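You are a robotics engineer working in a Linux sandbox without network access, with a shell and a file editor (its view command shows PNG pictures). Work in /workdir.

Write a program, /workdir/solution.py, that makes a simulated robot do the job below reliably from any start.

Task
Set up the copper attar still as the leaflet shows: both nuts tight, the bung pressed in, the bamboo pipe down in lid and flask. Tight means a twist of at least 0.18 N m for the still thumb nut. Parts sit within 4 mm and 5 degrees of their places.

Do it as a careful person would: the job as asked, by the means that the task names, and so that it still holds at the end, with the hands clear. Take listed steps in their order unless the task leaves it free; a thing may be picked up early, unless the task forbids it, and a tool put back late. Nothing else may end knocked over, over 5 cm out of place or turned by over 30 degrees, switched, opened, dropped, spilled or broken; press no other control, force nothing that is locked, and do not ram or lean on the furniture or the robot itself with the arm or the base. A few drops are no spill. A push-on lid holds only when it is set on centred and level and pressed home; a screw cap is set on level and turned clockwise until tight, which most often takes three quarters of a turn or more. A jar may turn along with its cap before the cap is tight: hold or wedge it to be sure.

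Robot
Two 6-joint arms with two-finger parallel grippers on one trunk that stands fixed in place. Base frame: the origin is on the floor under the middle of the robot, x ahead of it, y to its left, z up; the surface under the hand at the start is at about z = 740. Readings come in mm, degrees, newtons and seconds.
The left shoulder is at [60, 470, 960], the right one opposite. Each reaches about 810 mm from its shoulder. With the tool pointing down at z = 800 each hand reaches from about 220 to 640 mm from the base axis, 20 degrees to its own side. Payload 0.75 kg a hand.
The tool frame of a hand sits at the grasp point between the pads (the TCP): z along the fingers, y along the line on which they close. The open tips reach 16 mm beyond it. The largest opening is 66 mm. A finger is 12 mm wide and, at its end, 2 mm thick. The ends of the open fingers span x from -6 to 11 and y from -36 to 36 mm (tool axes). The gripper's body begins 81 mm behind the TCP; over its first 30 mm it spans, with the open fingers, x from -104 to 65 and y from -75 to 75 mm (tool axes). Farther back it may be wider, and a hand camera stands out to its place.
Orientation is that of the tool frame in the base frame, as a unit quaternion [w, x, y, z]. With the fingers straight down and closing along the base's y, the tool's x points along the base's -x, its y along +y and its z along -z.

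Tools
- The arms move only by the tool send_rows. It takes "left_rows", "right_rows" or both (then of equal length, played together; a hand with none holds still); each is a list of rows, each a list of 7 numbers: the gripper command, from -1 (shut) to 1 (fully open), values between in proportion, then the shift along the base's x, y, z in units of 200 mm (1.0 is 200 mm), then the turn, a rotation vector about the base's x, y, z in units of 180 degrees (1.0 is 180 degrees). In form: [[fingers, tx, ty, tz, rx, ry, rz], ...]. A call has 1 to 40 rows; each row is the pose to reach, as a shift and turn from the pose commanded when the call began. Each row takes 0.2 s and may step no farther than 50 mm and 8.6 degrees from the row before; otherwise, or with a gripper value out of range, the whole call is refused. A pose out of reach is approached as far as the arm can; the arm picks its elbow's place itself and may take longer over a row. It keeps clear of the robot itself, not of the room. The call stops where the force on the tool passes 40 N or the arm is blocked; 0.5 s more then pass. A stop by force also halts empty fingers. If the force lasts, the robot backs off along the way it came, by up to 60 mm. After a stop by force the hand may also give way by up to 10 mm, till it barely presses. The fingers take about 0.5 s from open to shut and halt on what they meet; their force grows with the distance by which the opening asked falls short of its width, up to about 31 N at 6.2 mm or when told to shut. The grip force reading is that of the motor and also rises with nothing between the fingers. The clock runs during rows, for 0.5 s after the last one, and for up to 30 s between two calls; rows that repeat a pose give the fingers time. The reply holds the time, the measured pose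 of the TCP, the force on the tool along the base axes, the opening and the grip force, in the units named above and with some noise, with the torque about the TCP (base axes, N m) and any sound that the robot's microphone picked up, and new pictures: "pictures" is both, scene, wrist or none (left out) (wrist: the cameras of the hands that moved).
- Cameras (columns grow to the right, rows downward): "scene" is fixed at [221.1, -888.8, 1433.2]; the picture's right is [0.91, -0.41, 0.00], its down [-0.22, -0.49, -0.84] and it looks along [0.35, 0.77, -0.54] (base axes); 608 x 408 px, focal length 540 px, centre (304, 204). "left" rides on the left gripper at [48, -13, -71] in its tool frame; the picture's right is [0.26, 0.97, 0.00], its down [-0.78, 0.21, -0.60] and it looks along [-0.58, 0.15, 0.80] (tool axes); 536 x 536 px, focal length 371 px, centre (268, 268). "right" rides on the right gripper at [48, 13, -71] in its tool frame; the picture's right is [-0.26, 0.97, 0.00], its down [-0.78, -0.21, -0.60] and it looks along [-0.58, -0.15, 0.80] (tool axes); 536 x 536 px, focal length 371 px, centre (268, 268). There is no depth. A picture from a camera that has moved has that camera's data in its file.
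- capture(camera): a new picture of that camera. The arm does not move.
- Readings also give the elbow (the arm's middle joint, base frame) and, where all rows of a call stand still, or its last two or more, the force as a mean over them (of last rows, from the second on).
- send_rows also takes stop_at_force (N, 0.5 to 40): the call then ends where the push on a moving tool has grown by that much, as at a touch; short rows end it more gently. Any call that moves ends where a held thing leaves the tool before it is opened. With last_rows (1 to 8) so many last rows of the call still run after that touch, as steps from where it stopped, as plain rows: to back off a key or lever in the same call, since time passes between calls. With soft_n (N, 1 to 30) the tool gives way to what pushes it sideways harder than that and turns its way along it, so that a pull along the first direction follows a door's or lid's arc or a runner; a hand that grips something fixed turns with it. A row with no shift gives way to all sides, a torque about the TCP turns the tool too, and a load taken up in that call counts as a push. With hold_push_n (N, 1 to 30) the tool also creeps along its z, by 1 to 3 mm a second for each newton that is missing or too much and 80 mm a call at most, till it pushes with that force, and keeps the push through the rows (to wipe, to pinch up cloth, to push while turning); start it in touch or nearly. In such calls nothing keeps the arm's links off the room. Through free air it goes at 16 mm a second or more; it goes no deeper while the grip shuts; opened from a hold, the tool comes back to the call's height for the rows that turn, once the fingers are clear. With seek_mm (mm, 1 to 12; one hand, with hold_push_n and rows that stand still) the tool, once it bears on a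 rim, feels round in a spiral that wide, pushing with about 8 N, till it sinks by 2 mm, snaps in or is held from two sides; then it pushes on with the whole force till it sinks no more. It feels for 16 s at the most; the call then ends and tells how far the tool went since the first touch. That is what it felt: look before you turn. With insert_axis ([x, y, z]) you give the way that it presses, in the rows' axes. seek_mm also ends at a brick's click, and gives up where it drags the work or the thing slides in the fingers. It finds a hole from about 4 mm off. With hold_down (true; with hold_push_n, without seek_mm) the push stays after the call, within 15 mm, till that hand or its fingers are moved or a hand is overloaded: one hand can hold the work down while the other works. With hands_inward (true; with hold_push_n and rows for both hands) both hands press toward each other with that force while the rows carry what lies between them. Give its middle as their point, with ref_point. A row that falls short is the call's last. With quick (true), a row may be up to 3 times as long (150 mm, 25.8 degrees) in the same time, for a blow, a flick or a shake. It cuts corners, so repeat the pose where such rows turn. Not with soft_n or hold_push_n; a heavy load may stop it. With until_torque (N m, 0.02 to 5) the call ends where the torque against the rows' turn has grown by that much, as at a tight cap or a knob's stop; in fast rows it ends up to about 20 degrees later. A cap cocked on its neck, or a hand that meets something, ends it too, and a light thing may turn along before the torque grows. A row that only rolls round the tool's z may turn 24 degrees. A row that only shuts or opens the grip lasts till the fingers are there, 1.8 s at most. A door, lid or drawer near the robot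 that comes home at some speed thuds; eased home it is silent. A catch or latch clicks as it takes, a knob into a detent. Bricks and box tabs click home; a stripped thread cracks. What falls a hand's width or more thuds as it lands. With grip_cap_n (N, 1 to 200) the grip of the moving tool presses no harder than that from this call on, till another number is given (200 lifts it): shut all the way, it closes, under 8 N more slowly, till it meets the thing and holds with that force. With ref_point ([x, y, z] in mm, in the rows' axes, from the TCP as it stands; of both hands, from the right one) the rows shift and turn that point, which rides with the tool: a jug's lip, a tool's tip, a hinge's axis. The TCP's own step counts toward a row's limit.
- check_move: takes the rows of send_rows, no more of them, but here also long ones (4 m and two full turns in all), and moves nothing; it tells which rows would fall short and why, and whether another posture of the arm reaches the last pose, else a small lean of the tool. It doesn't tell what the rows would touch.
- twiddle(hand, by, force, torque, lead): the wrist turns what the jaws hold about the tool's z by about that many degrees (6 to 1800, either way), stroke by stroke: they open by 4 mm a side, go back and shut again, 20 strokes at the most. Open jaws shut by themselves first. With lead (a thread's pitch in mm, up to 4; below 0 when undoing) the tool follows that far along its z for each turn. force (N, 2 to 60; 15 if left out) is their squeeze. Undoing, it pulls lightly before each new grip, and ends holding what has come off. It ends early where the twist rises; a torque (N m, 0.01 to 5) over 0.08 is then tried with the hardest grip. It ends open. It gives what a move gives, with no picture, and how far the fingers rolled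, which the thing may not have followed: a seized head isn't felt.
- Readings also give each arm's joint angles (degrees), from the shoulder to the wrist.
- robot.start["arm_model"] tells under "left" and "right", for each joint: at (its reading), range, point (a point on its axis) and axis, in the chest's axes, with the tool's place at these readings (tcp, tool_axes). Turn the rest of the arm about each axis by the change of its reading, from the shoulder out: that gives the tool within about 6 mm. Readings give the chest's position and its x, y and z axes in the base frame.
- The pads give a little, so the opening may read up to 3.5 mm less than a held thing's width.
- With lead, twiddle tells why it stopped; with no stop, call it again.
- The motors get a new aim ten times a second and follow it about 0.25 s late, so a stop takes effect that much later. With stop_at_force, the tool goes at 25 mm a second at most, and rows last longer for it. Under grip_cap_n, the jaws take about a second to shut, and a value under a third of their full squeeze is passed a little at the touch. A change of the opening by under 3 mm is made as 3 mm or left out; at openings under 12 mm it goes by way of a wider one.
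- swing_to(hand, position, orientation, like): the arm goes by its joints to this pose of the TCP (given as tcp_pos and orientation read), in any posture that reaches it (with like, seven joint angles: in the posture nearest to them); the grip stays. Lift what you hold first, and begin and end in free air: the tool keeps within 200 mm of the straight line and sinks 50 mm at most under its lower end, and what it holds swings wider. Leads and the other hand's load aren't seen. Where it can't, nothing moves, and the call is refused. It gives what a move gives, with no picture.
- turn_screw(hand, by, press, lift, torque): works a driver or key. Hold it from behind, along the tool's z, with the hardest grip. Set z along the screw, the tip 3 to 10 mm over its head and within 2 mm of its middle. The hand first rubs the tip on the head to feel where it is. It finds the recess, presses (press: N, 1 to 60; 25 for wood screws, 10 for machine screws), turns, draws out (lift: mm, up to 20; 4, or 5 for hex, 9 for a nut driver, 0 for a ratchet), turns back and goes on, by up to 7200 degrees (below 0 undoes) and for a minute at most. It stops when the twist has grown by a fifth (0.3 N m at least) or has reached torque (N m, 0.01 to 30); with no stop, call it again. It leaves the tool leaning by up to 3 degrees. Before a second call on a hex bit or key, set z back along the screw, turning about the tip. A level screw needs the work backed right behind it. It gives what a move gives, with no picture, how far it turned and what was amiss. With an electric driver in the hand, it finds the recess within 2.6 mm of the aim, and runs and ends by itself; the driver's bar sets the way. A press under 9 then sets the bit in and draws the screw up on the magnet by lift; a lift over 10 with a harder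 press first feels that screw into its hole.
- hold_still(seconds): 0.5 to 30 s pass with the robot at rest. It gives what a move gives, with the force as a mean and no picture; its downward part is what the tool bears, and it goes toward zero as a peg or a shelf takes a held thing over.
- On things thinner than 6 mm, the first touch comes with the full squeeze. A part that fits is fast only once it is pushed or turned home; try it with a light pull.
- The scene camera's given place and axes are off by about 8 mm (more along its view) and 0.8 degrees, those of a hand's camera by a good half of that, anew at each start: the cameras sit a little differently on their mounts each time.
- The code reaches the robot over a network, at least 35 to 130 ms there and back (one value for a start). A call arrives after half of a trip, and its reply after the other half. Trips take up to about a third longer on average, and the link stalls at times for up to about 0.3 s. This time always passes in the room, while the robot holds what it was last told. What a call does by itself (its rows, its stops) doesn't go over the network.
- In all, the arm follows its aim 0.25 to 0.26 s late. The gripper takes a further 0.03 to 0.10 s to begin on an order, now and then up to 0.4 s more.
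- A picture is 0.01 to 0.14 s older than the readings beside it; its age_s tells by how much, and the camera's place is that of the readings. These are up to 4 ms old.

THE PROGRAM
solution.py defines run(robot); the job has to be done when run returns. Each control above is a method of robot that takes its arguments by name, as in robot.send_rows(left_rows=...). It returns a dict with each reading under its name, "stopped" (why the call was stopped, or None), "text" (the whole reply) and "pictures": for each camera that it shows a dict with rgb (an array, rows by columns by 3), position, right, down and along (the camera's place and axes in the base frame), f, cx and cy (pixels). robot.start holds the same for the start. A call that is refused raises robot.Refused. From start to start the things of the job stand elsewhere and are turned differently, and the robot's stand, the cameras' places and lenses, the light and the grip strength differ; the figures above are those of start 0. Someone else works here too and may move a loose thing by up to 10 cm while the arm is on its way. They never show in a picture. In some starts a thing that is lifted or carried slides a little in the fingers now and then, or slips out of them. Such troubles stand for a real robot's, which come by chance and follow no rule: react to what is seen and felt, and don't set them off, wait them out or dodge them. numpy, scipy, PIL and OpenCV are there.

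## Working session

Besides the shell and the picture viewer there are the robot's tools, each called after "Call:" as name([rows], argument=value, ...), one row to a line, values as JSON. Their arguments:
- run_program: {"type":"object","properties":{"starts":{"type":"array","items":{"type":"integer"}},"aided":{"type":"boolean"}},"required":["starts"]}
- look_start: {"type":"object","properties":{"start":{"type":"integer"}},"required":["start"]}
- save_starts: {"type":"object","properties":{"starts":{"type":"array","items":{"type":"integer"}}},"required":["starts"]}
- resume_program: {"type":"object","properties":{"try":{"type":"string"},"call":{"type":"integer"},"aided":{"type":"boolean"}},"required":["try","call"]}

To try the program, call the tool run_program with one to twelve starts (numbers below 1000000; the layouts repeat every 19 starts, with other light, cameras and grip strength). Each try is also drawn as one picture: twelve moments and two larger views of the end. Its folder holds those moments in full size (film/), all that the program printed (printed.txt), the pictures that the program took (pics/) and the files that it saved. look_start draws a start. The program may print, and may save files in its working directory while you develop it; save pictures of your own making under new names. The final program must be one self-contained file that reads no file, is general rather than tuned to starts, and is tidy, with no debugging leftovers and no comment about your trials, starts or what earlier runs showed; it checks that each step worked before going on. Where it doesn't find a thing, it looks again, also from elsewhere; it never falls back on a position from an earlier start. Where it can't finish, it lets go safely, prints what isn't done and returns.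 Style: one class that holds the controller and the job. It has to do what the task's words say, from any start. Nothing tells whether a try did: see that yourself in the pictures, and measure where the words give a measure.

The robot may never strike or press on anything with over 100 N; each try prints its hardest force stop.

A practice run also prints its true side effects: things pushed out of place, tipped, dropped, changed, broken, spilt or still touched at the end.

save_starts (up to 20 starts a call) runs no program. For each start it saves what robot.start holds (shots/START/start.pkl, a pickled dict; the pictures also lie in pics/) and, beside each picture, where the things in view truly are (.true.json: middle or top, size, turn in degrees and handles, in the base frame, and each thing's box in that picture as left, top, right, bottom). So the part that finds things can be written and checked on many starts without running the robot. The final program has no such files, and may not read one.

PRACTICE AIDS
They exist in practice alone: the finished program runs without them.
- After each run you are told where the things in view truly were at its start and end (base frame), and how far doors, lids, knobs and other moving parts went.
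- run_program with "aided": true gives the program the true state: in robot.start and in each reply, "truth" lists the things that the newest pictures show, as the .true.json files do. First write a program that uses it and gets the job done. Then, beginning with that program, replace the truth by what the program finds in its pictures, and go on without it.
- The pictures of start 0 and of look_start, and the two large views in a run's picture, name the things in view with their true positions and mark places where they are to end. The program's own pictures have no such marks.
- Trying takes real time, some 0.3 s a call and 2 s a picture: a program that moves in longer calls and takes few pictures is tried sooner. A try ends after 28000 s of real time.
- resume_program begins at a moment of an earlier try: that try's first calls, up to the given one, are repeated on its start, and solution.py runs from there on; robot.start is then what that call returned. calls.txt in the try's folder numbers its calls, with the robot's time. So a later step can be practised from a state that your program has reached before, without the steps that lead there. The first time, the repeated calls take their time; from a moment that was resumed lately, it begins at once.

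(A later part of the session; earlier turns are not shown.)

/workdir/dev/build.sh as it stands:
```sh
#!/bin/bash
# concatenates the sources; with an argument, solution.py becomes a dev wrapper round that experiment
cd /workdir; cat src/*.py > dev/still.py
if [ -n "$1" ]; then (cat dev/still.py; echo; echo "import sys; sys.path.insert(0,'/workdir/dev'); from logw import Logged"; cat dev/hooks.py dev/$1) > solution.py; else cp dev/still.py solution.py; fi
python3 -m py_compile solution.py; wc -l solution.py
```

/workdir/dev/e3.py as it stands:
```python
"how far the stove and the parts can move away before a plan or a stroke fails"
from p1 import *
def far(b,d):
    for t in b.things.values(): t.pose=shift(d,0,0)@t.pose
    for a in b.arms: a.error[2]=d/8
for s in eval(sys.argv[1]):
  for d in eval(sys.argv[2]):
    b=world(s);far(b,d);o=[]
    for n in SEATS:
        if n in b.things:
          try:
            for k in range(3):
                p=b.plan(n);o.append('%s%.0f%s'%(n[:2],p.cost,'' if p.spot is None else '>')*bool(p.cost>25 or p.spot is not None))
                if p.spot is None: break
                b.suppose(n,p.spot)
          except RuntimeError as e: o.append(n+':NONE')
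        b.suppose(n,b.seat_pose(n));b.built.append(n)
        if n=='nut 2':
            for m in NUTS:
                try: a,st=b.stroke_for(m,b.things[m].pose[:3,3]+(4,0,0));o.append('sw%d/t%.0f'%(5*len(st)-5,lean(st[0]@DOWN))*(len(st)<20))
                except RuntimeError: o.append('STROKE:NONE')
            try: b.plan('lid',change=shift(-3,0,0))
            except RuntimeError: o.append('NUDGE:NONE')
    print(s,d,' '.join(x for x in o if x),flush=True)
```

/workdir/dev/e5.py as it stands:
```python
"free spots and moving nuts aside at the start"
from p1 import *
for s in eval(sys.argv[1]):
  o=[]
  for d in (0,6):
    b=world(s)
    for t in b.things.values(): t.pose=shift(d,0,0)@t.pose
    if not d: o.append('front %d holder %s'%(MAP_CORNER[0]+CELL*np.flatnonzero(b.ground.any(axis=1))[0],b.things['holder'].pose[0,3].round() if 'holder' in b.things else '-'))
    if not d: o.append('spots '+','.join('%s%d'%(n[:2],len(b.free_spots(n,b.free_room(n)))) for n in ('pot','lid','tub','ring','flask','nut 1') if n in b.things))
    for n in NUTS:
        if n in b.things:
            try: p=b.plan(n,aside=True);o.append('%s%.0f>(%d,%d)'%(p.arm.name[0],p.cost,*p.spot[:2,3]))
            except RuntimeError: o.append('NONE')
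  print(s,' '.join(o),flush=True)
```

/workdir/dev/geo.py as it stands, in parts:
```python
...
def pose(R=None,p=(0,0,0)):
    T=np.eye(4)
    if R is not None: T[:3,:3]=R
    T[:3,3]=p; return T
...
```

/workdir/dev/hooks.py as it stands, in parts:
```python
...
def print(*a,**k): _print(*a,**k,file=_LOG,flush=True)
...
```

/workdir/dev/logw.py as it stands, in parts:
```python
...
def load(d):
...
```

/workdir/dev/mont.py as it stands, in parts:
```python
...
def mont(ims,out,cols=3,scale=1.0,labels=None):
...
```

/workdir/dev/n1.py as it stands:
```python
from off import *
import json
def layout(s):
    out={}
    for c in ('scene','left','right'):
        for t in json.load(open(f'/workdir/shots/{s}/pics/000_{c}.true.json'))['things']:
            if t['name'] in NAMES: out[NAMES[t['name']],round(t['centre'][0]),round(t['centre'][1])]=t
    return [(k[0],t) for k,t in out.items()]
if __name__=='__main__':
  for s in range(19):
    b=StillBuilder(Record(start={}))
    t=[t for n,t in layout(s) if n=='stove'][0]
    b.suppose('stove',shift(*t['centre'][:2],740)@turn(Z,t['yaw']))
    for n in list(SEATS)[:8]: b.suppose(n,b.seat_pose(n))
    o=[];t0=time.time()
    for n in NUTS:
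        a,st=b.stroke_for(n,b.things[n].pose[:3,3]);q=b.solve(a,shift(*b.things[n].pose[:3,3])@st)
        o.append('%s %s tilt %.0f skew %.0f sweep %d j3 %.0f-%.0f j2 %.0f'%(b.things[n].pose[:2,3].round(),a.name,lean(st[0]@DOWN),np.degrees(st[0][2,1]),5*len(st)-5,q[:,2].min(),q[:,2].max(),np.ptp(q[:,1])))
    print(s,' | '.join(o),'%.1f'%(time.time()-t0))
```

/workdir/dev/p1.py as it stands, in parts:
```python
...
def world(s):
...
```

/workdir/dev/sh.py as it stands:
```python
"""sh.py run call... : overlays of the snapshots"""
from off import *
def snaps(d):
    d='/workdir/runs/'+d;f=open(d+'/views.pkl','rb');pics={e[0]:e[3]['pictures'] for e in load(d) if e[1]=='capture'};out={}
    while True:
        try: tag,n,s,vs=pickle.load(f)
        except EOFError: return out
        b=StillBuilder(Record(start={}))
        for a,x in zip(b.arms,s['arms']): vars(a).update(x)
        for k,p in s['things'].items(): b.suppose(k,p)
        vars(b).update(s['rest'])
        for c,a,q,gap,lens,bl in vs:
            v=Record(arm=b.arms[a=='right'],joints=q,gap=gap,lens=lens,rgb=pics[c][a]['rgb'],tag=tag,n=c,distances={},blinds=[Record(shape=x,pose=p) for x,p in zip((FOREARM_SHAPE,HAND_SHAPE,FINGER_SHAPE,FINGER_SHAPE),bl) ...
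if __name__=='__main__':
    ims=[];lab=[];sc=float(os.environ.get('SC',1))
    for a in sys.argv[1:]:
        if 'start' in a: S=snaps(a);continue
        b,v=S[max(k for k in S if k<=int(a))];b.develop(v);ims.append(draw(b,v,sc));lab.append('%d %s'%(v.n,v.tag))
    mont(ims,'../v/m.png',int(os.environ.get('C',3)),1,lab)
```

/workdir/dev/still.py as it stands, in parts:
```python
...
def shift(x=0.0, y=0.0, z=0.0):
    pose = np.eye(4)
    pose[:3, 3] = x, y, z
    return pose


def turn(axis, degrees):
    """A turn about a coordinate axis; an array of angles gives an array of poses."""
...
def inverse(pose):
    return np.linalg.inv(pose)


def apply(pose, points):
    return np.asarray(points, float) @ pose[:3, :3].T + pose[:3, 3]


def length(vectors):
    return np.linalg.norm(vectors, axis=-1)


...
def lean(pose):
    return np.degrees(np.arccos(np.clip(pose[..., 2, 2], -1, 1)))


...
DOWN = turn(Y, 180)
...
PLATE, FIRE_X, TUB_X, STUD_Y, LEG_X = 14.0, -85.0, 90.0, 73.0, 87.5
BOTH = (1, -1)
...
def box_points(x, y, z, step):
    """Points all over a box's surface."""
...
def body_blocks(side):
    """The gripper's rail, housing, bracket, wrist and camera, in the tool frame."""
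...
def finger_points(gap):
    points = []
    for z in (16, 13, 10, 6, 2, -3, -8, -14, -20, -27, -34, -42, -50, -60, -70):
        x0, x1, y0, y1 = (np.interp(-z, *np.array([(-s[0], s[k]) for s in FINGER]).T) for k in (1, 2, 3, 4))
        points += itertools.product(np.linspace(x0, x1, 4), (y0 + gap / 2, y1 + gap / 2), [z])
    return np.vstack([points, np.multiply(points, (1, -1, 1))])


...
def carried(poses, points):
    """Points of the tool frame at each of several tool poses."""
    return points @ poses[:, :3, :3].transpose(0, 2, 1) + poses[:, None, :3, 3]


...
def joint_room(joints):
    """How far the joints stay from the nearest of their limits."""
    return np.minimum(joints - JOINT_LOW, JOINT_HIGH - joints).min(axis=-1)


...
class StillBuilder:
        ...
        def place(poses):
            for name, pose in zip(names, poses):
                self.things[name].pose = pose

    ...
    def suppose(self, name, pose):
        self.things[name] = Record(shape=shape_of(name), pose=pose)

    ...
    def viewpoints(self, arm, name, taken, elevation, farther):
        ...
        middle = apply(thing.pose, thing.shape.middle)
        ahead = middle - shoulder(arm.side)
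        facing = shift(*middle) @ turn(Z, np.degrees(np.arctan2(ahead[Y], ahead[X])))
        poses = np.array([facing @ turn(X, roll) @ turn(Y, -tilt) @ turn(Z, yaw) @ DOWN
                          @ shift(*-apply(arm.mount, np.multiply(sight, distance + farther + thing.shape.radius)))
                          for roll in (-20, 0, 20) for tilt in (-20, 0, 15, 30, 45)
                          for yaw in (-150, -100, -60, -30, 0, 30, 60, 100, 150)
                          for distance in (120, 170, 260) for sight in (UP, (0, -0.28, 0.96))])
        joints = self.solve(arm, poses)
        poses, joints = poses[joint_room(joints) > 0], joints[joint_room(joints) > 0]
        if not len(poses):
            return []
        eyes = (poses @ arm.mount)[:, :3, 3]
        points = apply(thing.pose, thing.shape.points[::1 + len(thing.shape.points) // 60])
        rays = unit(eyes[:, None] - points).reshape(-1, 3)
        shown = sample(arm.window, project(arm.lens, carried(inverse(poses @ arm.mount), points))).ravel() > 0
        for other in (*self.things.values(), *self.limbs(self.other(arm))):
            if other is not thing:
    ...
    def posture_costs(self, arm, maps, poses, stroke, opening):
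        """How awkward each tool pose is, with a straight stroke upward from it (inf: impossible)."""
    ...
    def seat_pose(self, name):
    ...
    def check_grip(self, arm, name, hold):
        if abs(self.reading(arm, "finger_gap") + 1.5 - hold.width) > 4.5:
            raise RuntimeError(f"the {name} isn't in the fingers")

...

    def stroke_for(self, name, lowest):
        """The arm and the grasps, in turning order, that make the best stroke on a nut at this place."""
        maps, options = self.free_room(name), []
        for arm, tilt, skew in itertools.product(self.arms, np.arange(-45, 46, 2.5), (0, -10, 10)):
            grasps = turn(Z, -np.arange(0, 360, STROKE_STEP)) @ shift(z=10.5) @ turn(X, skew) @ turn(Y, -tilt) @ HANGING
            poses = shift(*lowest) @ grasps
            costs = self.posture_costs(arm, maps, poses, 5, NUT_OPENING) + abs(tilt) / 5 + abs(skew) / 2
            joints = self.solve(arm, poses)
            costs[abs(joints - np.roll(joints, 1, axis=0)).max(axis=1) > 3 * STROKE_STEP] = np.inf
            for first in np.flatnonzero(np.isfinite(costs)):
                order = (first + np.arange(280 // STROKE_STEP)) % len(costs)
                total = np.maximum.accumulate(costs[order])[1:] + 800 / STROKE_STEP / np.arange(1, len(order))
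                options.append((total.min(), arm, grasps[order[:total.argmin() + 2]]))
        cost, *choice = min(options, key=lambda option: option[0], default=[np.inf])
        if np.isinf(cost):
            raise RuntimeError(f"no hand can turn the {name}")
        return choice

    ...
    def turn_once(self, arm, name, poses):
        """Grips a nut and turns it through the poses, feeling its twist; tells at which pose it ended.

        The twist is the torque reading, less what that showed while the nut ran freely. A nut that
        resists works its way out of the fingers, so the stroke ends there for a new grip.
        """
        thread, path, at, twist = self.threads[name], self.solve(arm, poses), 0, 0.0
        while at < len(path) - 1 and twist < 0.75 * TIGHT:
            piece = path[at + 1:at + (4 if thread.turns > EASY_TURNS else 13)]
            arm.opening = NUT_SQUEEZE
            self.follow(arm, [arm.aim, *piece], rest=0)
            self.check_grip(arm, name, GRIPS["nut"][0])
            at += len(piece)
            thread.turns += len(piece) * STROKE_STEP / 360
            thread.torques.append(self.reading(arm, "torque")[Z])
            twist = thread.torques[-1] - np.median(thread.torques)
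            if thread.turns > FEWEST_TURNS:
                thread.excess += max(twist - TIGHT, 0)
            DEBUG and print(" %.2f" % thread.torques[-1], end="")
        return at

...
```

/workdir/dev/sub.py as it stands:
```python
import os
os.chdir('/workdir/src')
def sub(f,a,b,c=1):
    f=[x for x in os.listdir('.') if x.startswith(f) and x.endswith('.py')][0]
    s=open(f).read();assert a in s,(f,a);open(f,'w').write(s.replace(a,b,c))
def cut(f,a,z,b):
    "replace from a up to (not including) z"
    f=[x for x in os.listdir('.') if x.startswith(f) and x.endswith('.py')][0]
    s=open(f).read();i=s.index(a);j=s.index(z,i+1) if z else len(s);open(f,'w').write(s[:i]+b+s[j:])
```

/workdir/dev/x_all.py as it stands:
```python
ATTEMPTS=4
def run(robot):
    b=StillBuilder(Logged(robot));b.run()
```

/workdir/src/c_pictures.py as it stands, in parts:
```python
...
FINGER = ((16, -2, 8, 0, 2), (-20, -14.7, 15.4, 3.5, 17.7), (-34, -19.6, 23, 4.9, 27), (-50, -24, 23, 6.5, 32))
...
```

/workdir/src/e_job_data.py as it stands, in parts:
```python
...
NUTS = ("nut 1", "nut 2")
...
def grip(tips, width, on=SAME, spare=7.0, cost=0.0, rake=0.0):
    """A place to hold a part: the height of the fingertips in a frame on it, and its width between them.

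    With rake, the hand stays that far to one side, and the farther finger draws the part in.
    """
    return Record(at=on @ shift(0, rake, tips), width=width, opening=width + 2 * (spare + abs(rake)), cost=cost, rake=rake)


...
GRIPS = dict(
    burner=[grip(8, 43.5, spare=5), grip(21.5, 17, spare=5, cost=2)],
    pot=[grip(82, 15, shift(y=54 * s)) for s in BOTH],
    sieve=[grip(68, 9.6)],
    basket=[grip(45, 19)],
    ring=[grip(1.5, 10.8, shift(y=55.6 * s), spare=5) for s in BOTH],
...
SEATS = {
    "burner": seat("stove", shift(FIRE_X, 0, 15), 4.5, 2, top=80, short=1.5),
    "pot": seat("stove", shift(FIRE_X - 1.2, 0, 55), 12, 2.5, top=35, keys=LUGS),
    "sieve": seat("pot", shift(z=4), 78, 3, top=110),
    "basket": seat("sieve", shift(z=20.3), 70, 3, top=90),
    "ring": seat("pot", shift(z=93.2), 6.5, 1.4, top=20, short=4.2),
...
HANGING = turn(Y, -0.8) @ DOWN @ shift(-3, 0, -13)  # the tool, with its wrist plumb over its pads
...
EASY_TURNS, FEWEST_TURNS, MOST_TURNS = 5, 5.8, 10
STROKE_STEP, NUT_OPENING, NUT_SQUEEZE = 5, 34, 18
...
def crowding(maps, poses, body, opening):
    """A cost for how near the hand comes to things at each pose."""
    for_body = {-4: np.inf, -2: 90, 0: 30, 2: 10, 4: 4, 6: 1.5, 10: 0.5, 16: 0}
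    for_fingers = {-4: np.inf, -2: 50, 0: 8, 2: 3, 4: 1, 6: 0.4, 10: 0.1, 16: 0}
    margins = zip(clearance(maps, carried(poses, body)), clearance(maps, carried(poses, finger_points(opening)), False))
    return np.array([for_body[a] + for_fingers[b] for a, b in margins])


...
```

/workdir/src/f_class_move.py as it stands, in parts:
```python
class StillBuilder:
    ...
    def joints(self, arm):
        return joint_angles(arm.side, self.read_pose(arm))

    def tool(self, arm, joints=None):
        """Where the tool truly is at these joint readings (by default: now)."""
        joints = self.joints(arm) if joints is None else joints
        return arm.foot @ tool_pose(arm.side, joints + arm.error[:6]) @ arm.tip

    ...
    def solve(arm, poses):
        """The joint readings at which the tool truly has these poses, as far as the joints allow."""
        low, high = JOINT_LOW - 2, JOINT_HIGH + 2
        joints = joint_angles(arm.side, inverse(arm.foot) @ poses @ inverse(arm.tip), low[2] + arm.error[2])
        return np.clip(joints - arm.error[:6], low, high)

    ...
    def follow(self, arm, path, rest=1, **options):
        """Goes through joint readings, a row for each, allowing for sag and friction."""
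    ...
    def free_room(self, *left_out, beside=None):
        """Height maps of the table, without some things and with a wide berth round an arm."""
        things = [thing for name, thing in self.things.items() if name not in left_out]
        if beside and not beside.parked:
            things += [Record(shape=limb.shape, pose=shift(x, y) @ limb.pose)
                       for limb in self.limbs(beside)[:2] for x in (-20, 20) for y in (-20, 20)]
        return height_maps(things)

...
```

```bash
cd /workdir/dev; awk '/== saved clamp_lid/{p=1} /== saved centr/{p=0} p' ../runs/049_start56/dev.txt | sed -n '14,62p' | cut -c1-150 | awk 'NR%3==0 || /Setback|pot/'; cat > e6.py <<'E'
from sh import *
np.set_printoptions(linewidth=220,suppress=True)
S=snaps('049_start56');b=S[max(k for k in S if k<700)][0];arm=b.arms[0];L=load('/workdir/runs/049_start56')
for n,name,kw,r in L:
    if 842<=n<=853:
        b.reply=r if 'left_tcp_pos' in r else b.reply
        print(n,name,len(kw.get('left_rows',[])),np.round(b.joints(arm),1),np.round(b.tool(arm)[:3,3],1),r.get('left_wrist_force'),r.get('left_torque'),r.get('left_finger_gap'))
print(np.round(arm.error,1));print([k for k in S if 560<k<960])
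for nut in NUTS:
    p=b.things[nut].pose[:3,3];print(p)
a,st=b.stroke_for('nut 2',np.array([684,133.3,901.]));P=shift(684,133.3,902.4)@st;print(np.round(b.solve(a,P),1),lean(st[0]@DOWN));print(np.round(P[:,:3,3],1))
E
python3 e6.py
```

```text
  nut 2 [0.33, 0.9] 18.2/2.3 5.0/0.5!2 5.7/0.8 -2.7/0.7 -1.0/1.3 |  nut 2 [0.95, 0.92] | 0.10 end#637 0.12 [0.9 5.8 0.1] 25.3 [676.3 134.1 906.4]
 | 0.13 end#643 0.50 [0.9 4.8 2.4] 24.5 [676.3 134.1 906.4]
 | 0.11 end#651 0.88 [0.2 2.5 1.5] 25.2 [677.4 133.4 905.7]
 |Setback: the nut 2 isn't in the fingers.
  stove [0.88, 0.86]  lid [0.41, 0.84]  lid [0.93, 0.9]  nut 1 [0.84, 0.92]  nut 2 [-0.0, -0.03, -0.06]  pot [-0.5  3.8] [0.1 3.3]
  nut 2 [0.4, 0.89] 20.4/1.5 1.1/1.2 |  nut 2 [0.92, 0.89] 0.6/1.8 | 0.07 end#673 1.22 [-0.2  4.5  1.6] 25.2 [685.8 135.5 904.8]
 | 0.10 end#684 1.51 [-0.3  2.2  2. ] 24.8 [685.8 135.5 904.8]
 2.3/0.3 -1.5/0.6 -1.9/0.4 -2.6/1.0 0.0/1.3 | 0.09 end#698 1.81 [-0.4  3.9  0.8] 24.8 [683.7 133.  905. ]
 2.8/0.8 1.8/0.8 -3.4/0.9 -5.1/2.8 3.6/0.8 6.9/1.0 3.8/1.1 -2.4/1.2 -3.8/2.1 8.9/2.0 4.8/1.5 -3.8/0.9 6.6/0.2 7.0/1.7!2 -7.6/1.1 -1.8/0.9 4.6/0.6 4.9/
 | 0.09 end#735 2.39 [-1.1  3.   1.9] 24.4 [683.6 132.8 904.8]
  nut 2 [0.94, 0.92] 2.1/0.8 1.4/0.7 | 0.11 end#744 2.68 [-0.2  2.7  1.4] 24.8 [683.5 132.8 904.6]
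 | 0.08 end#750 2.97 [-0.   3.2  3.5] 23.9 [683.5 132.8 904.6]
 3.0/1.0 -1.7/0.2 -1.6/0.3 -0.3/0.5 | 0.10 end#764 3.26 [1.  4.1 3.3] 24.8 [684.1 132.6 903.4]
 2.1/0.3 2.3/0.1 0.3/0.6 | 0.23 end#774 3.56 [3.2 9.4 1.7] 24.6 [684.1 132.6 903.4]
 | 0.10 end#786 3.85 [0.7 5.8 2.7] 24.5 [684.5 133.7 903.2]
  nut 2 [0.92, 0.92] 3.0/2.4 2.4/1.2 -5.4/2.0 2.5/0.8 2.8/1.5 1.9/2.1 -4.1/0.7 -1.0/2.0 | 0.72 end#801 4.14 [ 4.4 16.6 -0.1] 24.5 [684.3 133.2 902.9]
 | 0.10 end#807 4.43 [-0.4  3.1  2.6] 24.5 [684.3 133.2 902.9]
842 send_rows 2 [-26.   51.8  42.5 -11.   45.3   6.5] [682.4 147.6 927.6] [-19.7, 10.6, 2.2] [0.39, 0.26, 0.37] 24.4
843 send_rows 10 [-35.   55.5  35.8  26.2  51.8 -51.2] [677.2 134.6 926.7] [-14.6, 10.7, -1.0] [0.04, -0.03, -0.07] 34.4
844 send_rows 2 [-35.   55.5  35.8  26.3  51.7 -51.7] [677.4 134.6 926.9] [-7.8, 5.9, 0.9] [0.07, 0.09, -0.02] 34.4
845 send_rows 2 [-34.9  55.8  35.4  26.2  51.8 -51.6] [678.1 134.1 926.4] [-6.1, 3.8, 2.3] [0.08, 0.13, -0.01] 34.4
846 send_rows 2 [-35.   55.9  35.6  26.9  51.7 -52.1] [678.4 135.5 924.1] [-6.9, 5.5, 0.9] [-0.02, -0.03, -0.07] 34.4
847 send_rows 4 [-31.6  51.8  43.4  12.9  43.5 -29.2] [678.5 137.7 922.6] [15.7, -10.7, -1.7] [0.17, 0.03, 0.09] 25.1
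848 send_rows 4 [-26.7  51.   44.7  -5.   43.3  -3.2] [683.4 153.8 923.2] [-15.3, 8.8, -6.5] [0.21, 0.07, 0.97] 24.6
849 send_rows 9 [-34.9  55.8  35.1  26.2  52.4 -51.6] [677.6 135.5 926.8] [-13.8, 10.4, -1.8] [-0.03, -0.06, -0.12] 34.5
850 send_rows 2 [-34.9  55.9  35.1  26.5  52.3 -52. ] [678.1 135.8 926. ] [-12.6, 9.3, -0.2] [-0.13, -0.01, 0.01] 34.5
851 send_rows 4 [-31.5  51.6  43.4  13.   43.5 -29.4] [679.  138.2 925.3] [14.0, -8.7, 0.2] [0.25, 0.13, 0.07] 25.0
852 send_rows 4 [-27.3  50.8  44.4  -5.2  43.2  -1.9] [681.2 146.4 927.9] [-12.1, 6.4, -4.3] [0.08, -0.13, 0.13] 24.4
853 send_rows 2 [-25.9  52.1  41.9 -10.8  46.    6.3] [682.5 148.1 927.1] [-16.8, 7.5, 0.7] [0.26, 0.12, 0.31] 24.4
[ 1.2  0.2  0.4 -3.1 -0.1  0.6  0.5  3.1  2.3 -0.1 -0.3  0.   0.4  0.1  0.7  0.1  0.2  0. ]
[663, 665, 943, 945, 947, 949, 951, 957]
[541.38012077 145.82319528 900.90911243]
[685.94039863 134.57722926 899.75167074]
[[-35.   56.3  34.3  26.   52.9 -51.2]
 [-33.9  54.2  38.5  22.1  48.8 -44.8]
 [-32.7  52.7  41.4  17.4  45.7 -37.3]
 [-31.5  51.8  43.1  12.   43.7 -28.9]
 [-30.3  51.4  43.9   6.   42.6 -20. ]
 [-29.1  51.4  43.9  -0.1  42.7 -10.8]
 [-27.8  51.9  42.9  -6.1  43.8  -1.9]
 [-26.6  52.9  41.  -11.5  45.9   6.4]] 41.798401091078006
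[[677.6 134.8 924.5]
 [677.8 135.3 924.5]
 [678.  135.9 924.5]
 [678.2 136.4 924.5]
 [678.5 136.9 924.5]
 [678.9 137.4 924.5]
 [679.2 137.8 924.5]
 [679.6 138.2 924.5]]
```

```bash
cd /workdir/dev; cat > e7.py <<'E'
from sh import *
np.set_printoptions(linewidth=220,suppress=True)
S=snaps('049_start56');b=S[665][0];arm=b.arms[0];L=load('/workdir/runs/049_start56');ims=[];lab=[]
lid=shift(*(np.array([684,133.3,0])-b.things['nut 2'].pose[:3,3])[:2],2.5)@b.things['lid'].pose
print('lid',lid[:3,3],'leaflet',b.things['leaflet'].pose[:3,3])
for n,name,kw,r in L:
    if 'left_tcp_pos' in r: b.reply=r
    if n in (637,643,673,750,764,774,777,786,801,807,831,832,846,847,848,852,853):
        T=b.tool(arm);t=np.array([.47,.88,0]);F=np.array(r['left_wrist_force'])
        print(n,'spout top in tool',np.round(apply(inverse(T)@lid,[0,0,52]),1),'near nut',np.round(apply(inverse(T),b.things['nut 1'].pose[:3,3]+(0,0,17)),1),'Ft %.1f'%(F@t),r['left_torque'],np.round(T[:3,3],1))
    if name=='capture' and 820<n<880: ims.append(r['pictures']['left']['rgb'][...,::-1].copy());lab.append(str(n))
mont(ims[:3],'../v/m.png',3,1,lab)
E
python3 e7.py
```

```text
lid [611.16404065 138.26955012 899.38346634] leaflet [854.3358891  136.50134313 740.        ]
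637 spout top in tool [ 27.6 -44.7 -41.3] near nut [ 99.9 -72.6 -48.8] Ft -0.1 [0.29, -0.28, 0.1] [673.7 144.9 928.9]
643 spout top in tool [ 29.1 -43.5 -40.2] near nut [101.2 -71.6 -48.3] Ft -0.3 [0.33, -0.2, 0.13] [673.8 143.9 931.3]
673 spout top in tool [ 32.8 -44.6 -49.1] near nut [106.  -67.3 -62.4] Ft -0.7 [0.27, -0.17, 0.07] [681.2 144.8 928.6]
750 spout top in tool [ 33.4 -39.5 -48.8] near nut [106.7 -61.7 -62.7] Ft -0.8 [0.03, -0.07, 0.08] [679.1 140.9 930.2]
764 spout top in tool [ 33.2 -41.  -50.5] near nut [106.4 -63.6 -64.5] Ft -0.0 [0.3, -0.23, 0.1] [680.7 141.5 928.8]
774 spout top in tool [ 32.9 -46.1 -51. ] near nut [106.4 -67.5 -65.2] Ft 0.4 [0.37, 0.0, 0.23] [682.9 146.9 927.2]
777 spout top in tool [ 33.8   5.1 -62.8] near nut [105.6  24.7 -85.6] Ft -1.4 [0.11, 0.09, 0.04] [678.7 134.2 928. ]
786 spout top in tool [ 32.2 -43.6 -49.9] near nut [105.5 -66.  -63.8] Ft -0.4 [0.35, -0.14, 0.1] [680.8 144.5 928.1]
801 spout top in tool [ 32.1 -53.  -50. ] near nut [106.2 -72.5 -63.6] Ft 0.8 [0.57, 0.8, 0.72] [684.4 154.7 925. ]
807 spout top in tool [ 32.2 -40.2 -50.9] near nut [105.6 -62.2 -64.6] Ft -1.0 [0.19, -0.11, 0.1] [679.5 141.2 927.6]
831 spout top in tool [ 34.  -16.2 -62. ] near nut [109.1 -14.9 -82.7] Ft -1.3 [0.28, 0.18, 0.15] [678.7 138.2 924.7]
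832 spout top in tool [ 33.9 -46.  -52.4] near nut [108.7 -60.5 -68.5] Ft 1.0 [0.33, 0.48, 0.48] [683.  153.2 926.2]
846 spout top in tool [ 31.3   3.3 -65.4] near nut [103.1  22.9 -88.2] Ft 1.6 [-0.02, -0.03, -0.07] [678.4 135.5 924.1]
847 spout top in tool [ 32.7 -16.  -63.4] near nut [107.8 -14.8 -83.8] Ft -2.0 [0.17, 0.03, 0.09] [678.5 137.7 922.6]
848 spout top in tool [ 32.7 -46.8 -54.7] near nut [107.7 -60.6 -70.6] Ft 0.6 [0.21, 0.07, 0.97] [683.4 153.8 923.2]
852 spout top in tool [ 34.  -40.  -52.6] near nut [108.4 -56.1 -69. ] Ft -0.1 [0.08, -0.13, 0.13] [681.2 146.4 927.9]
853 spout top in tool [ 32.5 -47.2 -49.9] near nut [106.1 -68.5 -63.7] Ft -1.3 [0.26, 0.12, 0.31] [682.5 148.1 927.1]
```

View /workdir/v/m.png

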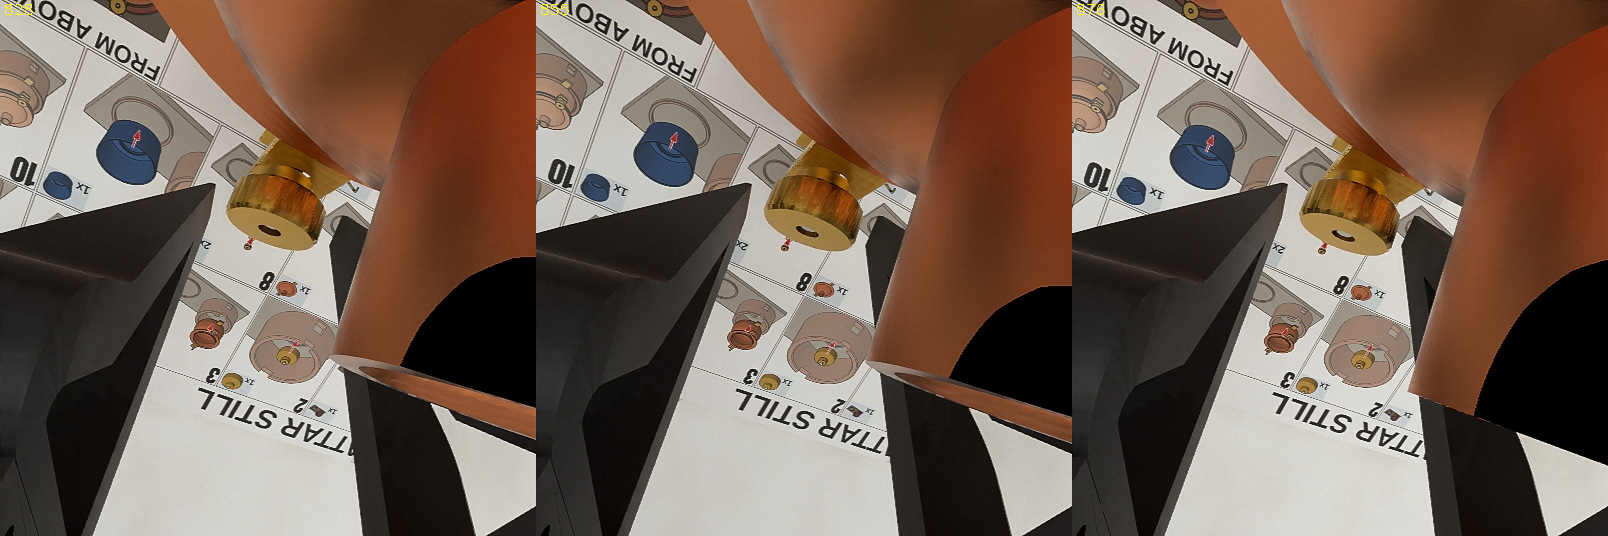

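```bash
cd /workdir/dev; grep -n "^FINGER" -A4 ../src/c_pictures.py | head -12; cat > e8.py <<'E'
from p1 import *
from scipy.spatial import cKDTree
np.set_printoptions(linewidth=220,suppress=True)
def fpts(gap):
    P=[]
    for z in np.arange(-4,-80,-2.):
        x0,x1,y0,y1=(np.interp(-z,*np.array([(-s[0],s[k]) for s in FINGER]).T) for k in (1,2,3,4))
        P+=[(x,s*(y+gap/2),z) for x in (x0,x1) for y in np.linspace(y0,y1,12) for s in BOTH]
    return np.array(P)
F=np.vstack([fpts(25),fpts(34)])
def setup(s,dx):
    b=world(s)
    for n in list(SEATS)[:8]: b.suppose(n,b.seat_pose(n));b.built.append(n)
    for t in b.things.values(): t.pose=shift(dx)@t.pose
    n=max(NUTS,key=lambda n:b.things[n].pose[0,3]);return b,n
prof=np.array([(46.8,3),(41,12.9),(27,24.6),(13,29.2),(13,52),(10.5,52)]);pp=np.vstack([np.linspace(a,c,8) for a,c in zip(prof,prof[1:])])
LP=np.array([(r*np.cos(a),r*np.sin(a),z) for r,z in pp for a in np.arange(0,6.28,1.5/r)]);T=cKDTree(LP)
def dist(b,arm,P):
    M=inverse(b.things['lid'].pose)@P;B=np.vstack([apply(p.at,box_points(*p.bounds,4)) for p in body_blocks(arm.side)[:4]+body_blocks(arm.side)[5:]]);out=[]
    for X_ in (F,B): out.append(T.query(carried(M,X_),distance_upper_bound=20)[0].min(axis=1).clip(0,20))
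    return out
if __name__=='__main__':
  for s in eval(sys.argv[1]):
    b,n=setup(s,3);p=b.things[n].pose[:3,3];arm=b.arms[int(p[1]<0)];print('L',s,p.round())
    for skew in (0,-10,-20,-30):
      o=[]
      for tilt in np.arange(15,46,2.5):
        best=None
        for sg in (1,):
          g=turn(Z,-np.arange(0,360,5))@shift(z=10.5)@turn(X,skew*arm.side)@turn(Y,-tilt*sg)@HANGING;P=shift(*p)@g
          ok=joint_room(b.solve(arm,P))>0
          if ok.sum()<3: continue
          f,bd=dist(b,arm,P[ok]);d=np.zeros(72);d[ok]=np.minimum(f,bd)
          def run(m):
              k=np.r_[d,d]>m;r=0;bst=0
              for x in k: r=(r+1)*x;bst=max(bst,r)
              return 5*max(bst-1,0)
          o.append('%.0f:%d/%d/%d'%(tilt,run(2),run(5),run(8)))
      print('  skew',skew,' '.join(o))
E
python3 e8.py "[18,10,0,15]"
```

```text
4:FINGER = ((16, -2, 8, 0, 2), (-20, -14.7, 15.4, 3.5, 17.7), (-34, -19.6, 23, 4.9, 27), (-50, -24, 23, 6.5, 32))
5:FINGER_EDGES = (((7.93, 1.96, 16), (0.206, 0.435, -1), np.arange(2, 30, 1.0)),
6-                ((-1.92, 0, 16), (-0.352, 0.098, -1), np.arange(2, 48, 1.5)),
7-                ((-1.92, 0, 16), (1, 0, 0), np.arange(1.5, 9, 1.0)))
8-# The map of the table on which things are searched for.
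9-VOTE_CELL, VOTE_PAD = 4.0, 70
L 18 [685. 135. 899.]
  skew 0 38:5/0/0 40:5/0/0 42:5/0/0 45:5/0/0
  skew -10 35:20/0/0 38:30/10/0 40:15/5/0 42:5/0/0 45:5/0/0
  skew -20 30:15/5/0 32:30/10/0 35:40/10/5 38:40/15/0 40:40/0/0 42:5/0/0 45:0/0/0
  skew -30 20:5/0/0 22:15/10/5 25:20/15/10 28:25/20/0 30:30/15/10 32:30/15/10 35:35/15/10 38:35/20/15 40:35/25/0 42:25/10/0 45:20/0/0
L 10 [618.  36. 899.]
  skew 0 35:0/0/0 38:0/0/0 40:5/5/0 42:15/0/0 45:15/0/0
  skew -10 35:20/5/0 38:15/0/0 40:5/0/0 42:5/5/0 45:5/5/0
  skew -20 30:25/20/10 32:40/25/15 35:50/25/5 38:55/15/0 40:40/0/0 42:5/0/0 45:10/5/0
  skew -30 20:20/20/15 22:30/25/20 25:35/30/25 28:40/35/20 30:40/25/20 32:45/30/20 35:45/30/20 38:50/30/25 40:50/35/5 42:40/30/5 45:30/10/5
L 0 [628.  87. 899.]
  skew 0 30:15/10/0 32:20/0/0 35:15/0/0 38:15/10/0 40:15/10/0 42:15/5/0 45:20/5/0
  skew -10 28:20/20/20 30:45/40/10 32:45/15/0 35:40/5/0 38:35/10/0 40:15/5/0 42:10/5/5 45:15/10/10
  skew -20 22:30/30/30 25:45/45/40 28:55/50/25 30:55/30/25 32:55/30/20 35:60/30/5 38:60/15/0 40:40/5/0 42:10/10/5 45:10/10/5
  skew -30 15:30/25/20 18:35/30/25 20:35/30/25 22:45/40/35 25:45/40/35 28:50/45/25 30:50/35/30 32:50/35/30 35:50/30/25 38:50/35/30 40:50/40/10 42:45/30/10 45:35/10/5
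L 15 [609. -73. 899.]
  skew 0 28:15/10/5 30:25/15/0 32:25/0/0 35:25/5/0 38:20/10/0 40:20/15/0 42:20/5/0 45:25/5/0
  skew -10 25:15/15/15 28:45/45/25 30:60/45/10 32:55/15/0 35:45/10/0 38:30/10/0 40:15/10/5 42:15/10/5 45:20/15/10
  skew -20 20:35/35/30 22:45/45/40 25:55/50/45 28:55/50/25 30:55/35/25 32:60/35/15 35:60/35/5 38:65/15/0 40:40/10/5 42:15/10/10 45:15/10/5
  skew -30 15:35/30/25 18:45/35/30 20:45/40/35 22:45/40/40 25:50/45/40 28:50/45/30 30:55/35/30 32:55/40/30 35:50/35/30 38:55/40/30 40:55/40/15 42:45/35/15 45:35/15/10
```

```bash
cd /workdir/dev; sed -n 3,7p ../runs/049_start51/dev.txt | cut -c1-300; cat > e9.py <<'E'
from sh import *
from e8 import setup,dist
np.set_printoptions(linewidth=220,suppress=True)
S=snaps('049_start51');k=[k for k in S if 'confirm nut' in S[k][1].tag][1];b=S[k][0];arm=b.arms[0];L=load('/workdir/runs/049_start51')
st=b.things['stove'].pose@shift(FIRE_X);blk=body_blocks(1)[-1];B=apply(blk.at,box_points(*blk.bounds,2))
for n,name,kw,r in L:
    if 'left_tcp_pos' in r: b.reply=r
    if k-3<=n<=k+9:
        c=apply(inverse(st)@b.tool(arm)@arm.mount,[0,0,0]);p=apply(inverse(st)@b.tool(arm),B);rr=length(p[:,:2]);pen=np.minimum(np.minimum(rr-63.5,76-rr),95-p[:,2]).max()
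        print(n,np.round(c,1),'r %.1f'%length(c[:2]),'pen %.1f'%pen,r['left_wrist_force'])
for s in (18,10):
  b,n=setup(s,3);p=b.things[n].pose[:3,3];arm=b.arms[0]
  for skew,tilt in ((-10,37.5),(-15,35),(-15,37.5),(-20,32.5),(-20,35),(-20,37.5),(-25,32.5),(-25,35)):
    P=shift(*p)@turn(Z,-np.arange(0,360,5))@shift(z=9.5)@turn(X,skew)@turn(Y,-tilt)@HANGING;P=np.roll(P,20,axis=0);P=P[joint_room(b.solve(arm,P))>0]
    f,bd=dist(b,arm,P);print(s,skew,tilt,'finger',f.round().astype(int),'body',bd.round().astype(int))
E
python3 e9.py
```

```text
  close#72 nut 1 True 0.93
 plan nut 1 left cost 73.1 tilt 18 w 25.5 at (589,72,740) lean 0 via(366,392)
  confirm#75 0.83 33.5/0.4 16.4/1.7 14.0/1.9 7.8/1.0 4.3/1.4 |  confirm#81 0.00 2.0/1.2 1.6/0.9 -0.2/1.1 -1.8/0.8 |  gap 24.4
  nut 1 [0.22, 0.87]  hold#89 (-2.5,18.1,-4.0,5.6,-2.3,1.2)
 21.3/1.0 10.5/0.7 5.8/0.4 3.7/0.8 | 0.4/0.6!4 0.2/0.6!11 |{'nut 1': '(366,392,740)', 'nut 2': '(276,-278,740)'} ['nut']
412 [-214.5  -59.5   98.8] r 222.6 pen -123.9 [0.8, -0.4, 2.6]Traceback (most recent call last):
  File "/workdir/dev/e9.py", line 10, in <module>
    print(n,np.round(c,1),'r %.1f'%length(c[:2]),'pen %.1f'%pen,r['left_wrist_force'])
                                                                ~^^^^^^^^^^^^^^^^^^^^
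KeyError: 'left_wrist_force'
```

```bash
cd /workdir/dev; sed -i "s/k=\[k for k in S if 'confirm nut' in S\[k\]\[1\].tag\]\[1\]/k=81/; s/r\['left_wrist_force'\]/r.get('left_wrist_force')/" e9.py; python3 e9.py
```

```text
78 [-3.5 55.8 99.6] r 55.9 pen -8.0 [0.5, -0.2, 1.8]
79 [-4.6 54.5 94.1] r 54.7 pen -6.2 [-6.2, 5.7, 1.3]
80 [-4.8 54.5 90.9] r 54.7 pen -6.3 [-11.4, 9.6, 2.1]
81 [-4.8 54.5 90.9] r 54.7 pen -6.3 None
82 [-4.5 54.7 88.7] r 54.9 pen -6.0 [-10.9, 10.2, 2.7]
83 [-3.9 55.6 87.7] r 55.8 pen -5.2 [4.2, -2.9, 0.9]
84 [-4.8 55.8 85.6] r 56.0 pen -5.1 [3.8, -2.1, 1.4]
85 [-4.7 55.4 84.3] r 55.6 pen -5.4 [4.1, -1.8, 0.4]
86 [-4.3 54.1 84.4] r 54.3 pen -6.6 [-1.9, 1.1, -1.0]
87 [-4.6 54.5 84. ] r 54.7 pen -6.3 [7.5, -5.9, 2.6]
88 [ -4.1  54.3 125.9] r 54.4 pen -22.4 [2.2, -0.9, -5.0]
89 [ -4.1  54.3 125.9] r 54.4 pen -22.4 None
90 [-98.7  26.2 262.4] r 102.1 pen -160.5 [9.3, -4.9, 1.0]
18 -10 37.5 finger [7 9 6 4 3 3 2 1 0] body [ 7  6  5  5  5  8 12 17 20]
18 -15 35 finger [ 6 10 10  8  7  7  7  6] body [ 9  6  5  4  4  5  8 13]
18 -15 37.5 finger [0 4 8 8 6 4 4 4 3 2 1] body [12  9  6  5  5  5  6  9 14 19 20]
18 -20 32.5 finger [ 5  8 11 12 11 11 11] body [11  7  5  4  4  6  8]
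18 -20 35 finger [0 2 6 9 9 8 8 8 8 8] body [12 11  7  5  4  4  4  6 10 15]
18 -20 37.5 finger [0 0 1 4 6 7 5 5 6 6 5 5] body [ 9 10 11  8  6  5  4  5  7 11 16 20]
18 -25 32.5 finger [ 0  0  0  4  7 10 11 11 12 12 12] body [10 11 12  9  6  4  4  5  7  9 14]
18 -25 35 finger [ 0  0  0  1  4  7  8  8  9 10 10 10] body [ 9  9 10  9  6  5  4  4  5  8 12 18]
10 -10 37.5 finger [5 4 3 2 1 0 0 0 0] body [ 5  5  6  9 14 20 20 20 20]
10 -15 35 finger [9 8 7 7 7 6 4 2] body [ 4  4  4  6 10 15 20 20]
10 -15 37.5 finger [9 7 5 4 4 4 3 2 1 1 2] body [ 6  5  5  5  7 11 16 20 20 20 20]
10 -20 32.5 finger [ 9 12 11 11 11 11 11 10  9] body [ 6  4  4  4  6  9 13 18 20]
10 -20 35 finger [ 5  7 10  9  8  8  8  8  8  6  5] body [ 9  6  5  4  4  5  8 12 18 20 20]
10 -20 37.5 finger [3 5 7 6 5 6 6 6 5 4 3 4] body [10  7  5  5  4  5  8 12 18 20 20 20]
10 -25 32.5 finger [ 2  5  8 11 11 11 12 12 12 12 11] body [11  7  5  4  4  5  8 11 16 20 20]
10 -25 35 finger [ 0  3  6  8  8  8  9 10 10 10  9  8] body [11  8  5  4  4  4  6 10 15 20 20 20]
```

```bash
cd /workdir/dev; python3 - <<'E'
from sub import *
sub('d_','itertools.product(np.linspace(x0, x1, 4), (y0 + gap / 2, y1 + gap / 2), [z])','itertools.product(np.linspace(x0, x1, 4), np.linspace(y0, y1, 3) + gap / 2, [z])')
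cut('h_','    def stroke_for','            joints = self.solve(arm, poses)\n            costs[abs','''    def stroke_for(self, name, lowest):
        """The arm and the grasps, in turning order, that make the best stroke on a nut at this place.

        The fingers' flanks keep well clear of the spout, since rubbing on it feels like a tight nut.
        """
        maps, options = self.free_room(name), []
        flanks = np.array([point for point in finger_points(NUT_OPENING - 6) if point[Z] < 0])
        for arm, tilt, skew in itertools.product(self.arms, np.arange(-45, 46, 2.5), (0, -10, 10, -15, 15, -20, 20)):
            slanted = shift(z=10.5 - skew ** 2 / 300) @ turn(X, skew) @ turn(Y, -tilt) @ HANGING
            grasps = turn(Z, -np.arange(0, 360, STROKE_STEP)) @ slanted
            poses = shift(*lowest) @ grasps
            costs = self.posture_costs(arm, maps, poses, 5, NUT_OPENING) + abs(tilt) / 5 + skew ** 2 / 20
            able = np.isfinite(costs)
            costs[able] += 2 * crowding(maps, poses[able], flanks, NUT_OPENING)
''')
sub('h_','''        The twist is the torque reading, less what that showed while the nut ran freely. A nut that
        resists works its way out of the fingers, so the stroke ends there for a new grip.
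''','''        The twist is the torque reading, less what that showed while the nut ran freely. A nut that
        resists works its way out of the fingers, so the stroke ends there for a new grip. Only a
        twist that is there from a stroke's beginning counts towards tightness.
''')
sub('h_','''            arm.opening = NUT_SQUEEZE
            self.follow(arm, [arm.aim, *piece], rest=0)
            self.check_grip(arm, name, GRIPS["nut"][0])
''','''            trying = not at and thread.turns > FEWEST_TURNS
            arm.opening = NUT_SQUEEZE
            self.follow(arm, [arm.aim] * (1 + trying) + list(piece), rest=0)
            self.check_grip(arm, name, GRIPS["nut"][0])
''')
sub('h_','''            if thread.turns > FEWEST_TURNS:
                thread.excess''','''            if trying:
                thread.excess''')
E
cd ..; dev/build.sh x_all.py; cd dev; cat > e10.py <<'E'
from e8 import *
for s in eval(sys.argv[1]):
  o=[]
  for dx in (-3,2,7):
    b,n=setup(s,dx);p=b.things[n].pose[:3,3];t0=time.time();arm,st=b.stroke_for(n,p);P=shift(*p)@st;f,bd=dist(b,arm,P)
    sk=np.degrees(np.arcsin(st[0][2,1]));o.append('sk%3.0f t%2.0f sw%3d f%2.0f b%2.0f r%2.0f'%(sk,np.degrees(np.arccos(-st[0][2,2]/np.cos(np.radians(sk)))),5*len(st)-5,f.min(),bd.min(),joint_room(b.solve(arm,P)).min()))
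  print(s,' | '.join(o),'%.1fs'%(time.time()-t0),flush=True)
E
(python3 e10.py "range(0,19,2)" > /tmp/e3a.txt 2>&1 & python3 e10.py "range(1,19,2)" > /tmp/e3b.txt 2>&1; wait); sort -n /tmp/e3a.txt /tmp/e3b.txt
```

```text
2035 solution.py
0 sk-10 t31 sw 50 f 4 b 5 r 2 | sk-10 t31 sw 40 f 6 b 5 r 3 | sk-10 t33 sw 35 f 6 b 4 r 6 1.1s
1 sk-10 t26 sw 70 f 7 b11 r13 | sk-10 t26 sw 70 f 7 b11 r 9 | sk-10 t26 sw 65 f 7 b11 r 8 1.3s
2 sk  0 t16 sw 85 f 6 b20 r 6 | sk  0 t16 sw 75 f 6 b20 r 6 | sk  0 t16 sw 70 f 6 b20 r 5 2.1s
3 sk-10 t26 sw 80 f 7 b11 r 7 | sk-10 t28 sw 80 f 5 b 8 r11 | sk-10 t26 sw 65 f 7 b11 r 9 1.4s
4 sk  0 t16 sw 90 f 6 b20 r 5 | sk  0 t18 sw 95 f 4 b20 r 6 | sk  0 t16 sw 60 f 6 b20 r 5 1.7s
5 sk-10 t28 sw 55 f 6 b 8 r 6 | sk-10 t28 sw 50 f 8 b 8 r 7 | sk-10 t28 sw 40 f10 b 8 r 6 1.2s
6 sk  0 t16 sw 90 f 6 b20 r 7 | sk  0 t16 sw 85 f 6 b20 r 5 | sk  0 t16 sw 75 f 6 b20 r 4 1.7s
7 sk-10 t26 sw 55 f 7 b11 r 7 | sk-10 t28 sw 60 f 5 b 8 r 9 | sk-10 t28 sw 60 f 5 b 8 r 5 1.2s
8 sk-10 t28 sw 30 f 7 b 8 r 3 | sk 15 t27 sw 30 f10 b20 r 3 | sk-10 t31 sw 30 f 4 b 6 r 3 1.1s
9 sk  0 t16 sw 90 f 6 b20 r 7 | sk  0 t16 sw 85 f 6 b20 r 5 | sk  0 t16 sw 75 f 6 b20 r 4 1.7s
10 sk-15 t33 sw 25 f 7 b 4 r 5 | sk-15 t36 sw 25 f 6 b 4 r 6 | sk-20 t36 sw 30 f 6 b 4 r 7 1.0s
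11 sk-10 t21 sw 80 f10 b18 r12 | sk-10 t23 sw 90 f 8 b15 r 7 | sk-10 t23 sw 85 f 8 b15 r 9 1.9s
12 sk 10 t26 sw 75 f 7 b11 r 7 | sk 10 t28 sw 75 f 5 b 8 r 6 | sk 10 t26 sw 60 f 7 b11 r 7 1.5s
13 sk  0 t16 sw 90 f 6 b20 r 7 | sk  0 t16 sw 85 f 6 b20 r 5 | sk  0 t16 sw 75 f 6 b20 r 4 1.7s
14 sk-10 t23 sw 75 f 8 b15 r 7 | sk-10 t26 sw 80 f 7 b11 r 7 | sk-10 t26 sw 70 f 7 b11 r 9 1.4s
15 sk 10 t28 sw 45 f 7 b 8 r 7 | sk 10 t31 sw 50 f 4 b 5 r 4 | sk 10 t31 sw 45 f 4 b 5 r 5 1.1s
16 sk  0 t16 sw 75 f 6 b20 r 4 | sk  0 t18 sw 85 f 4 b20 r 4 | sk-10 t18 sw 80 f12 b20 r 9 1.6s
17 sk 10 t21 sw 90 f10 b18 r 7 | sk 10 t21 sw 80 f10 b18 r 8 | sk 10 t23 sw 85 f 8 b15 r 8 1.8s
18 sk-15 t36 sw 35 f 6 b 4 r 8 | sk-10 t38 sw 30 f 2 b 5 r 4 | sk-15 t38 sw 35 f 4 b 5 r 5 1.0s
```

```bash
cd /workdir/dev; python3 - <<'E'
from sub import *
sub('d_','for z in (16, 13, 10, 6, 2, -3, -8, -14, -20, -27, -34, -42, -50, -60, -70):','for z in range(16, -72, -3):')
E
cd ..; dev/build.sh x_all.py; cd dev; sed -i 's/(-3,2,7)/(-3,0,2,4,7)/' e10.py; (python3 e10.py "[18,0,5]" > /tmp/e3a.txt 2>&1 & python3 e10.py "[10,8,15]" > /tmp/e3b.txt 2>&1; wait); sort -n /tmp/e3a.txt /tmp/e3b.txt;  (python3 e3.py "range(0,19,2)" "[4]" > /tmp/e3a.txt 2>&1 & python3 e3.py "range(1,19,2)" "[4]" > /tmp/e3b.txt 2>&1; wait); sort -n /tmp/e3a.txt /tmp/e3b.txt | tr '\n' ';'; python3 e5.py "[13]"
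```

```text
2035 solution.py
0 sk-10 t31 sw 45 f 6 b 5 r 2 | sk-10 t31 sw 40 f 6 b 5 r 5 | sk-10 t31 sw 40 f 6 b 5 r 3 | sk-10 t33 sw 40 f 6 b 4 r 2 | sk-10 t33 sw 35 f 6 b 4 r 6 1.5s
5 sk-10 t28 sw 50 f 8 b 8 r10 | sk-10 t28 sw 50 f 8 b 8 r 8 | sk-10 t28 sw 50 f 8 b 8 r 7 | sk-10 t28 sw 50 f 8 b 8 r 5 | sk-10 t28 sw 40 f10 b 8 r 6 1.6s
8 sk 15 t27 sw 35 f10 b20 r 4 | sk 15 t27 sw 30 f10 b20 r 3 | sk 15 t27 sw 30 f10 b20 r 3 | sk 15 t27 sw 30 f10 b20 r 3 | sk-10 t31 sw 30 f 4 b 6 r 3 1.6s
10 sk-15 t33 sw 25 f 7 b 4 r 5 | sk-15 t33 sw 25 f 7 b 4 r 2 | sk-15 t36 sw 25 f 6 b 4 r 6 | sk-15 t36 sw 25 f 6 b 4 r 4 | sk-20 t36 sw 30 f 6 b 4 r 7 1.4s
15 sk 10 t28 sw 40 f 9 b 8 r 7 | sk 10 t28 sw 45 f 7 b 8 r 4 | sk 10 t31 sw 50 f 4 b 5 r 4 | sk 10 t28 sw 35 f 9 b 8 r 5 | sk 10 t31 sw 45 f 4 b 5 r 5 1.6s
18 sk-15 t36 sw 40 f 5 b 4 r 4 | sk-15 t36 sw 35 f 6 b 4 r 5 | sk-15 t36 sw 35 f 6 b 4 r 3 | sk-15 t36 sw 25 f 7 b 4 r 5 | sk-15 t38 sw 40 f 3 b 5 r 3 1.4s
0 4 sw30/t33;1 4 si17> sw75/t30;2 4 sw75/t18;3 4 si16> nu9> sw65/t28;4 4 nu11> sw85/t21;5 4 sw40/t30;6 4 sw80/t18;7 4 nu18> sw60/t30;8 4 nu26> sw25/t32;9 4 sw80/t18;10 4 ba40 sw25/t39;11 4 sw85/t28;12 4 bu12> ba57 sw70/t30;13 4 nut 1:NONE sw80/t18;14 4 nu13> sw75/t30;15 4 bu13> po25> si12> ba12> sw45/t32 tu11> fl8>;16 4 nu14> sw80/t21;17 4 sw55/t21;18 4 nu11> sw40/t41;13 front 226 holder 310.0 spots po1,li2,tu2,ri4,fl6,nu12 l53>(366,392) r12>(302,72) l54>(366,400) r11>(262,0)
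```

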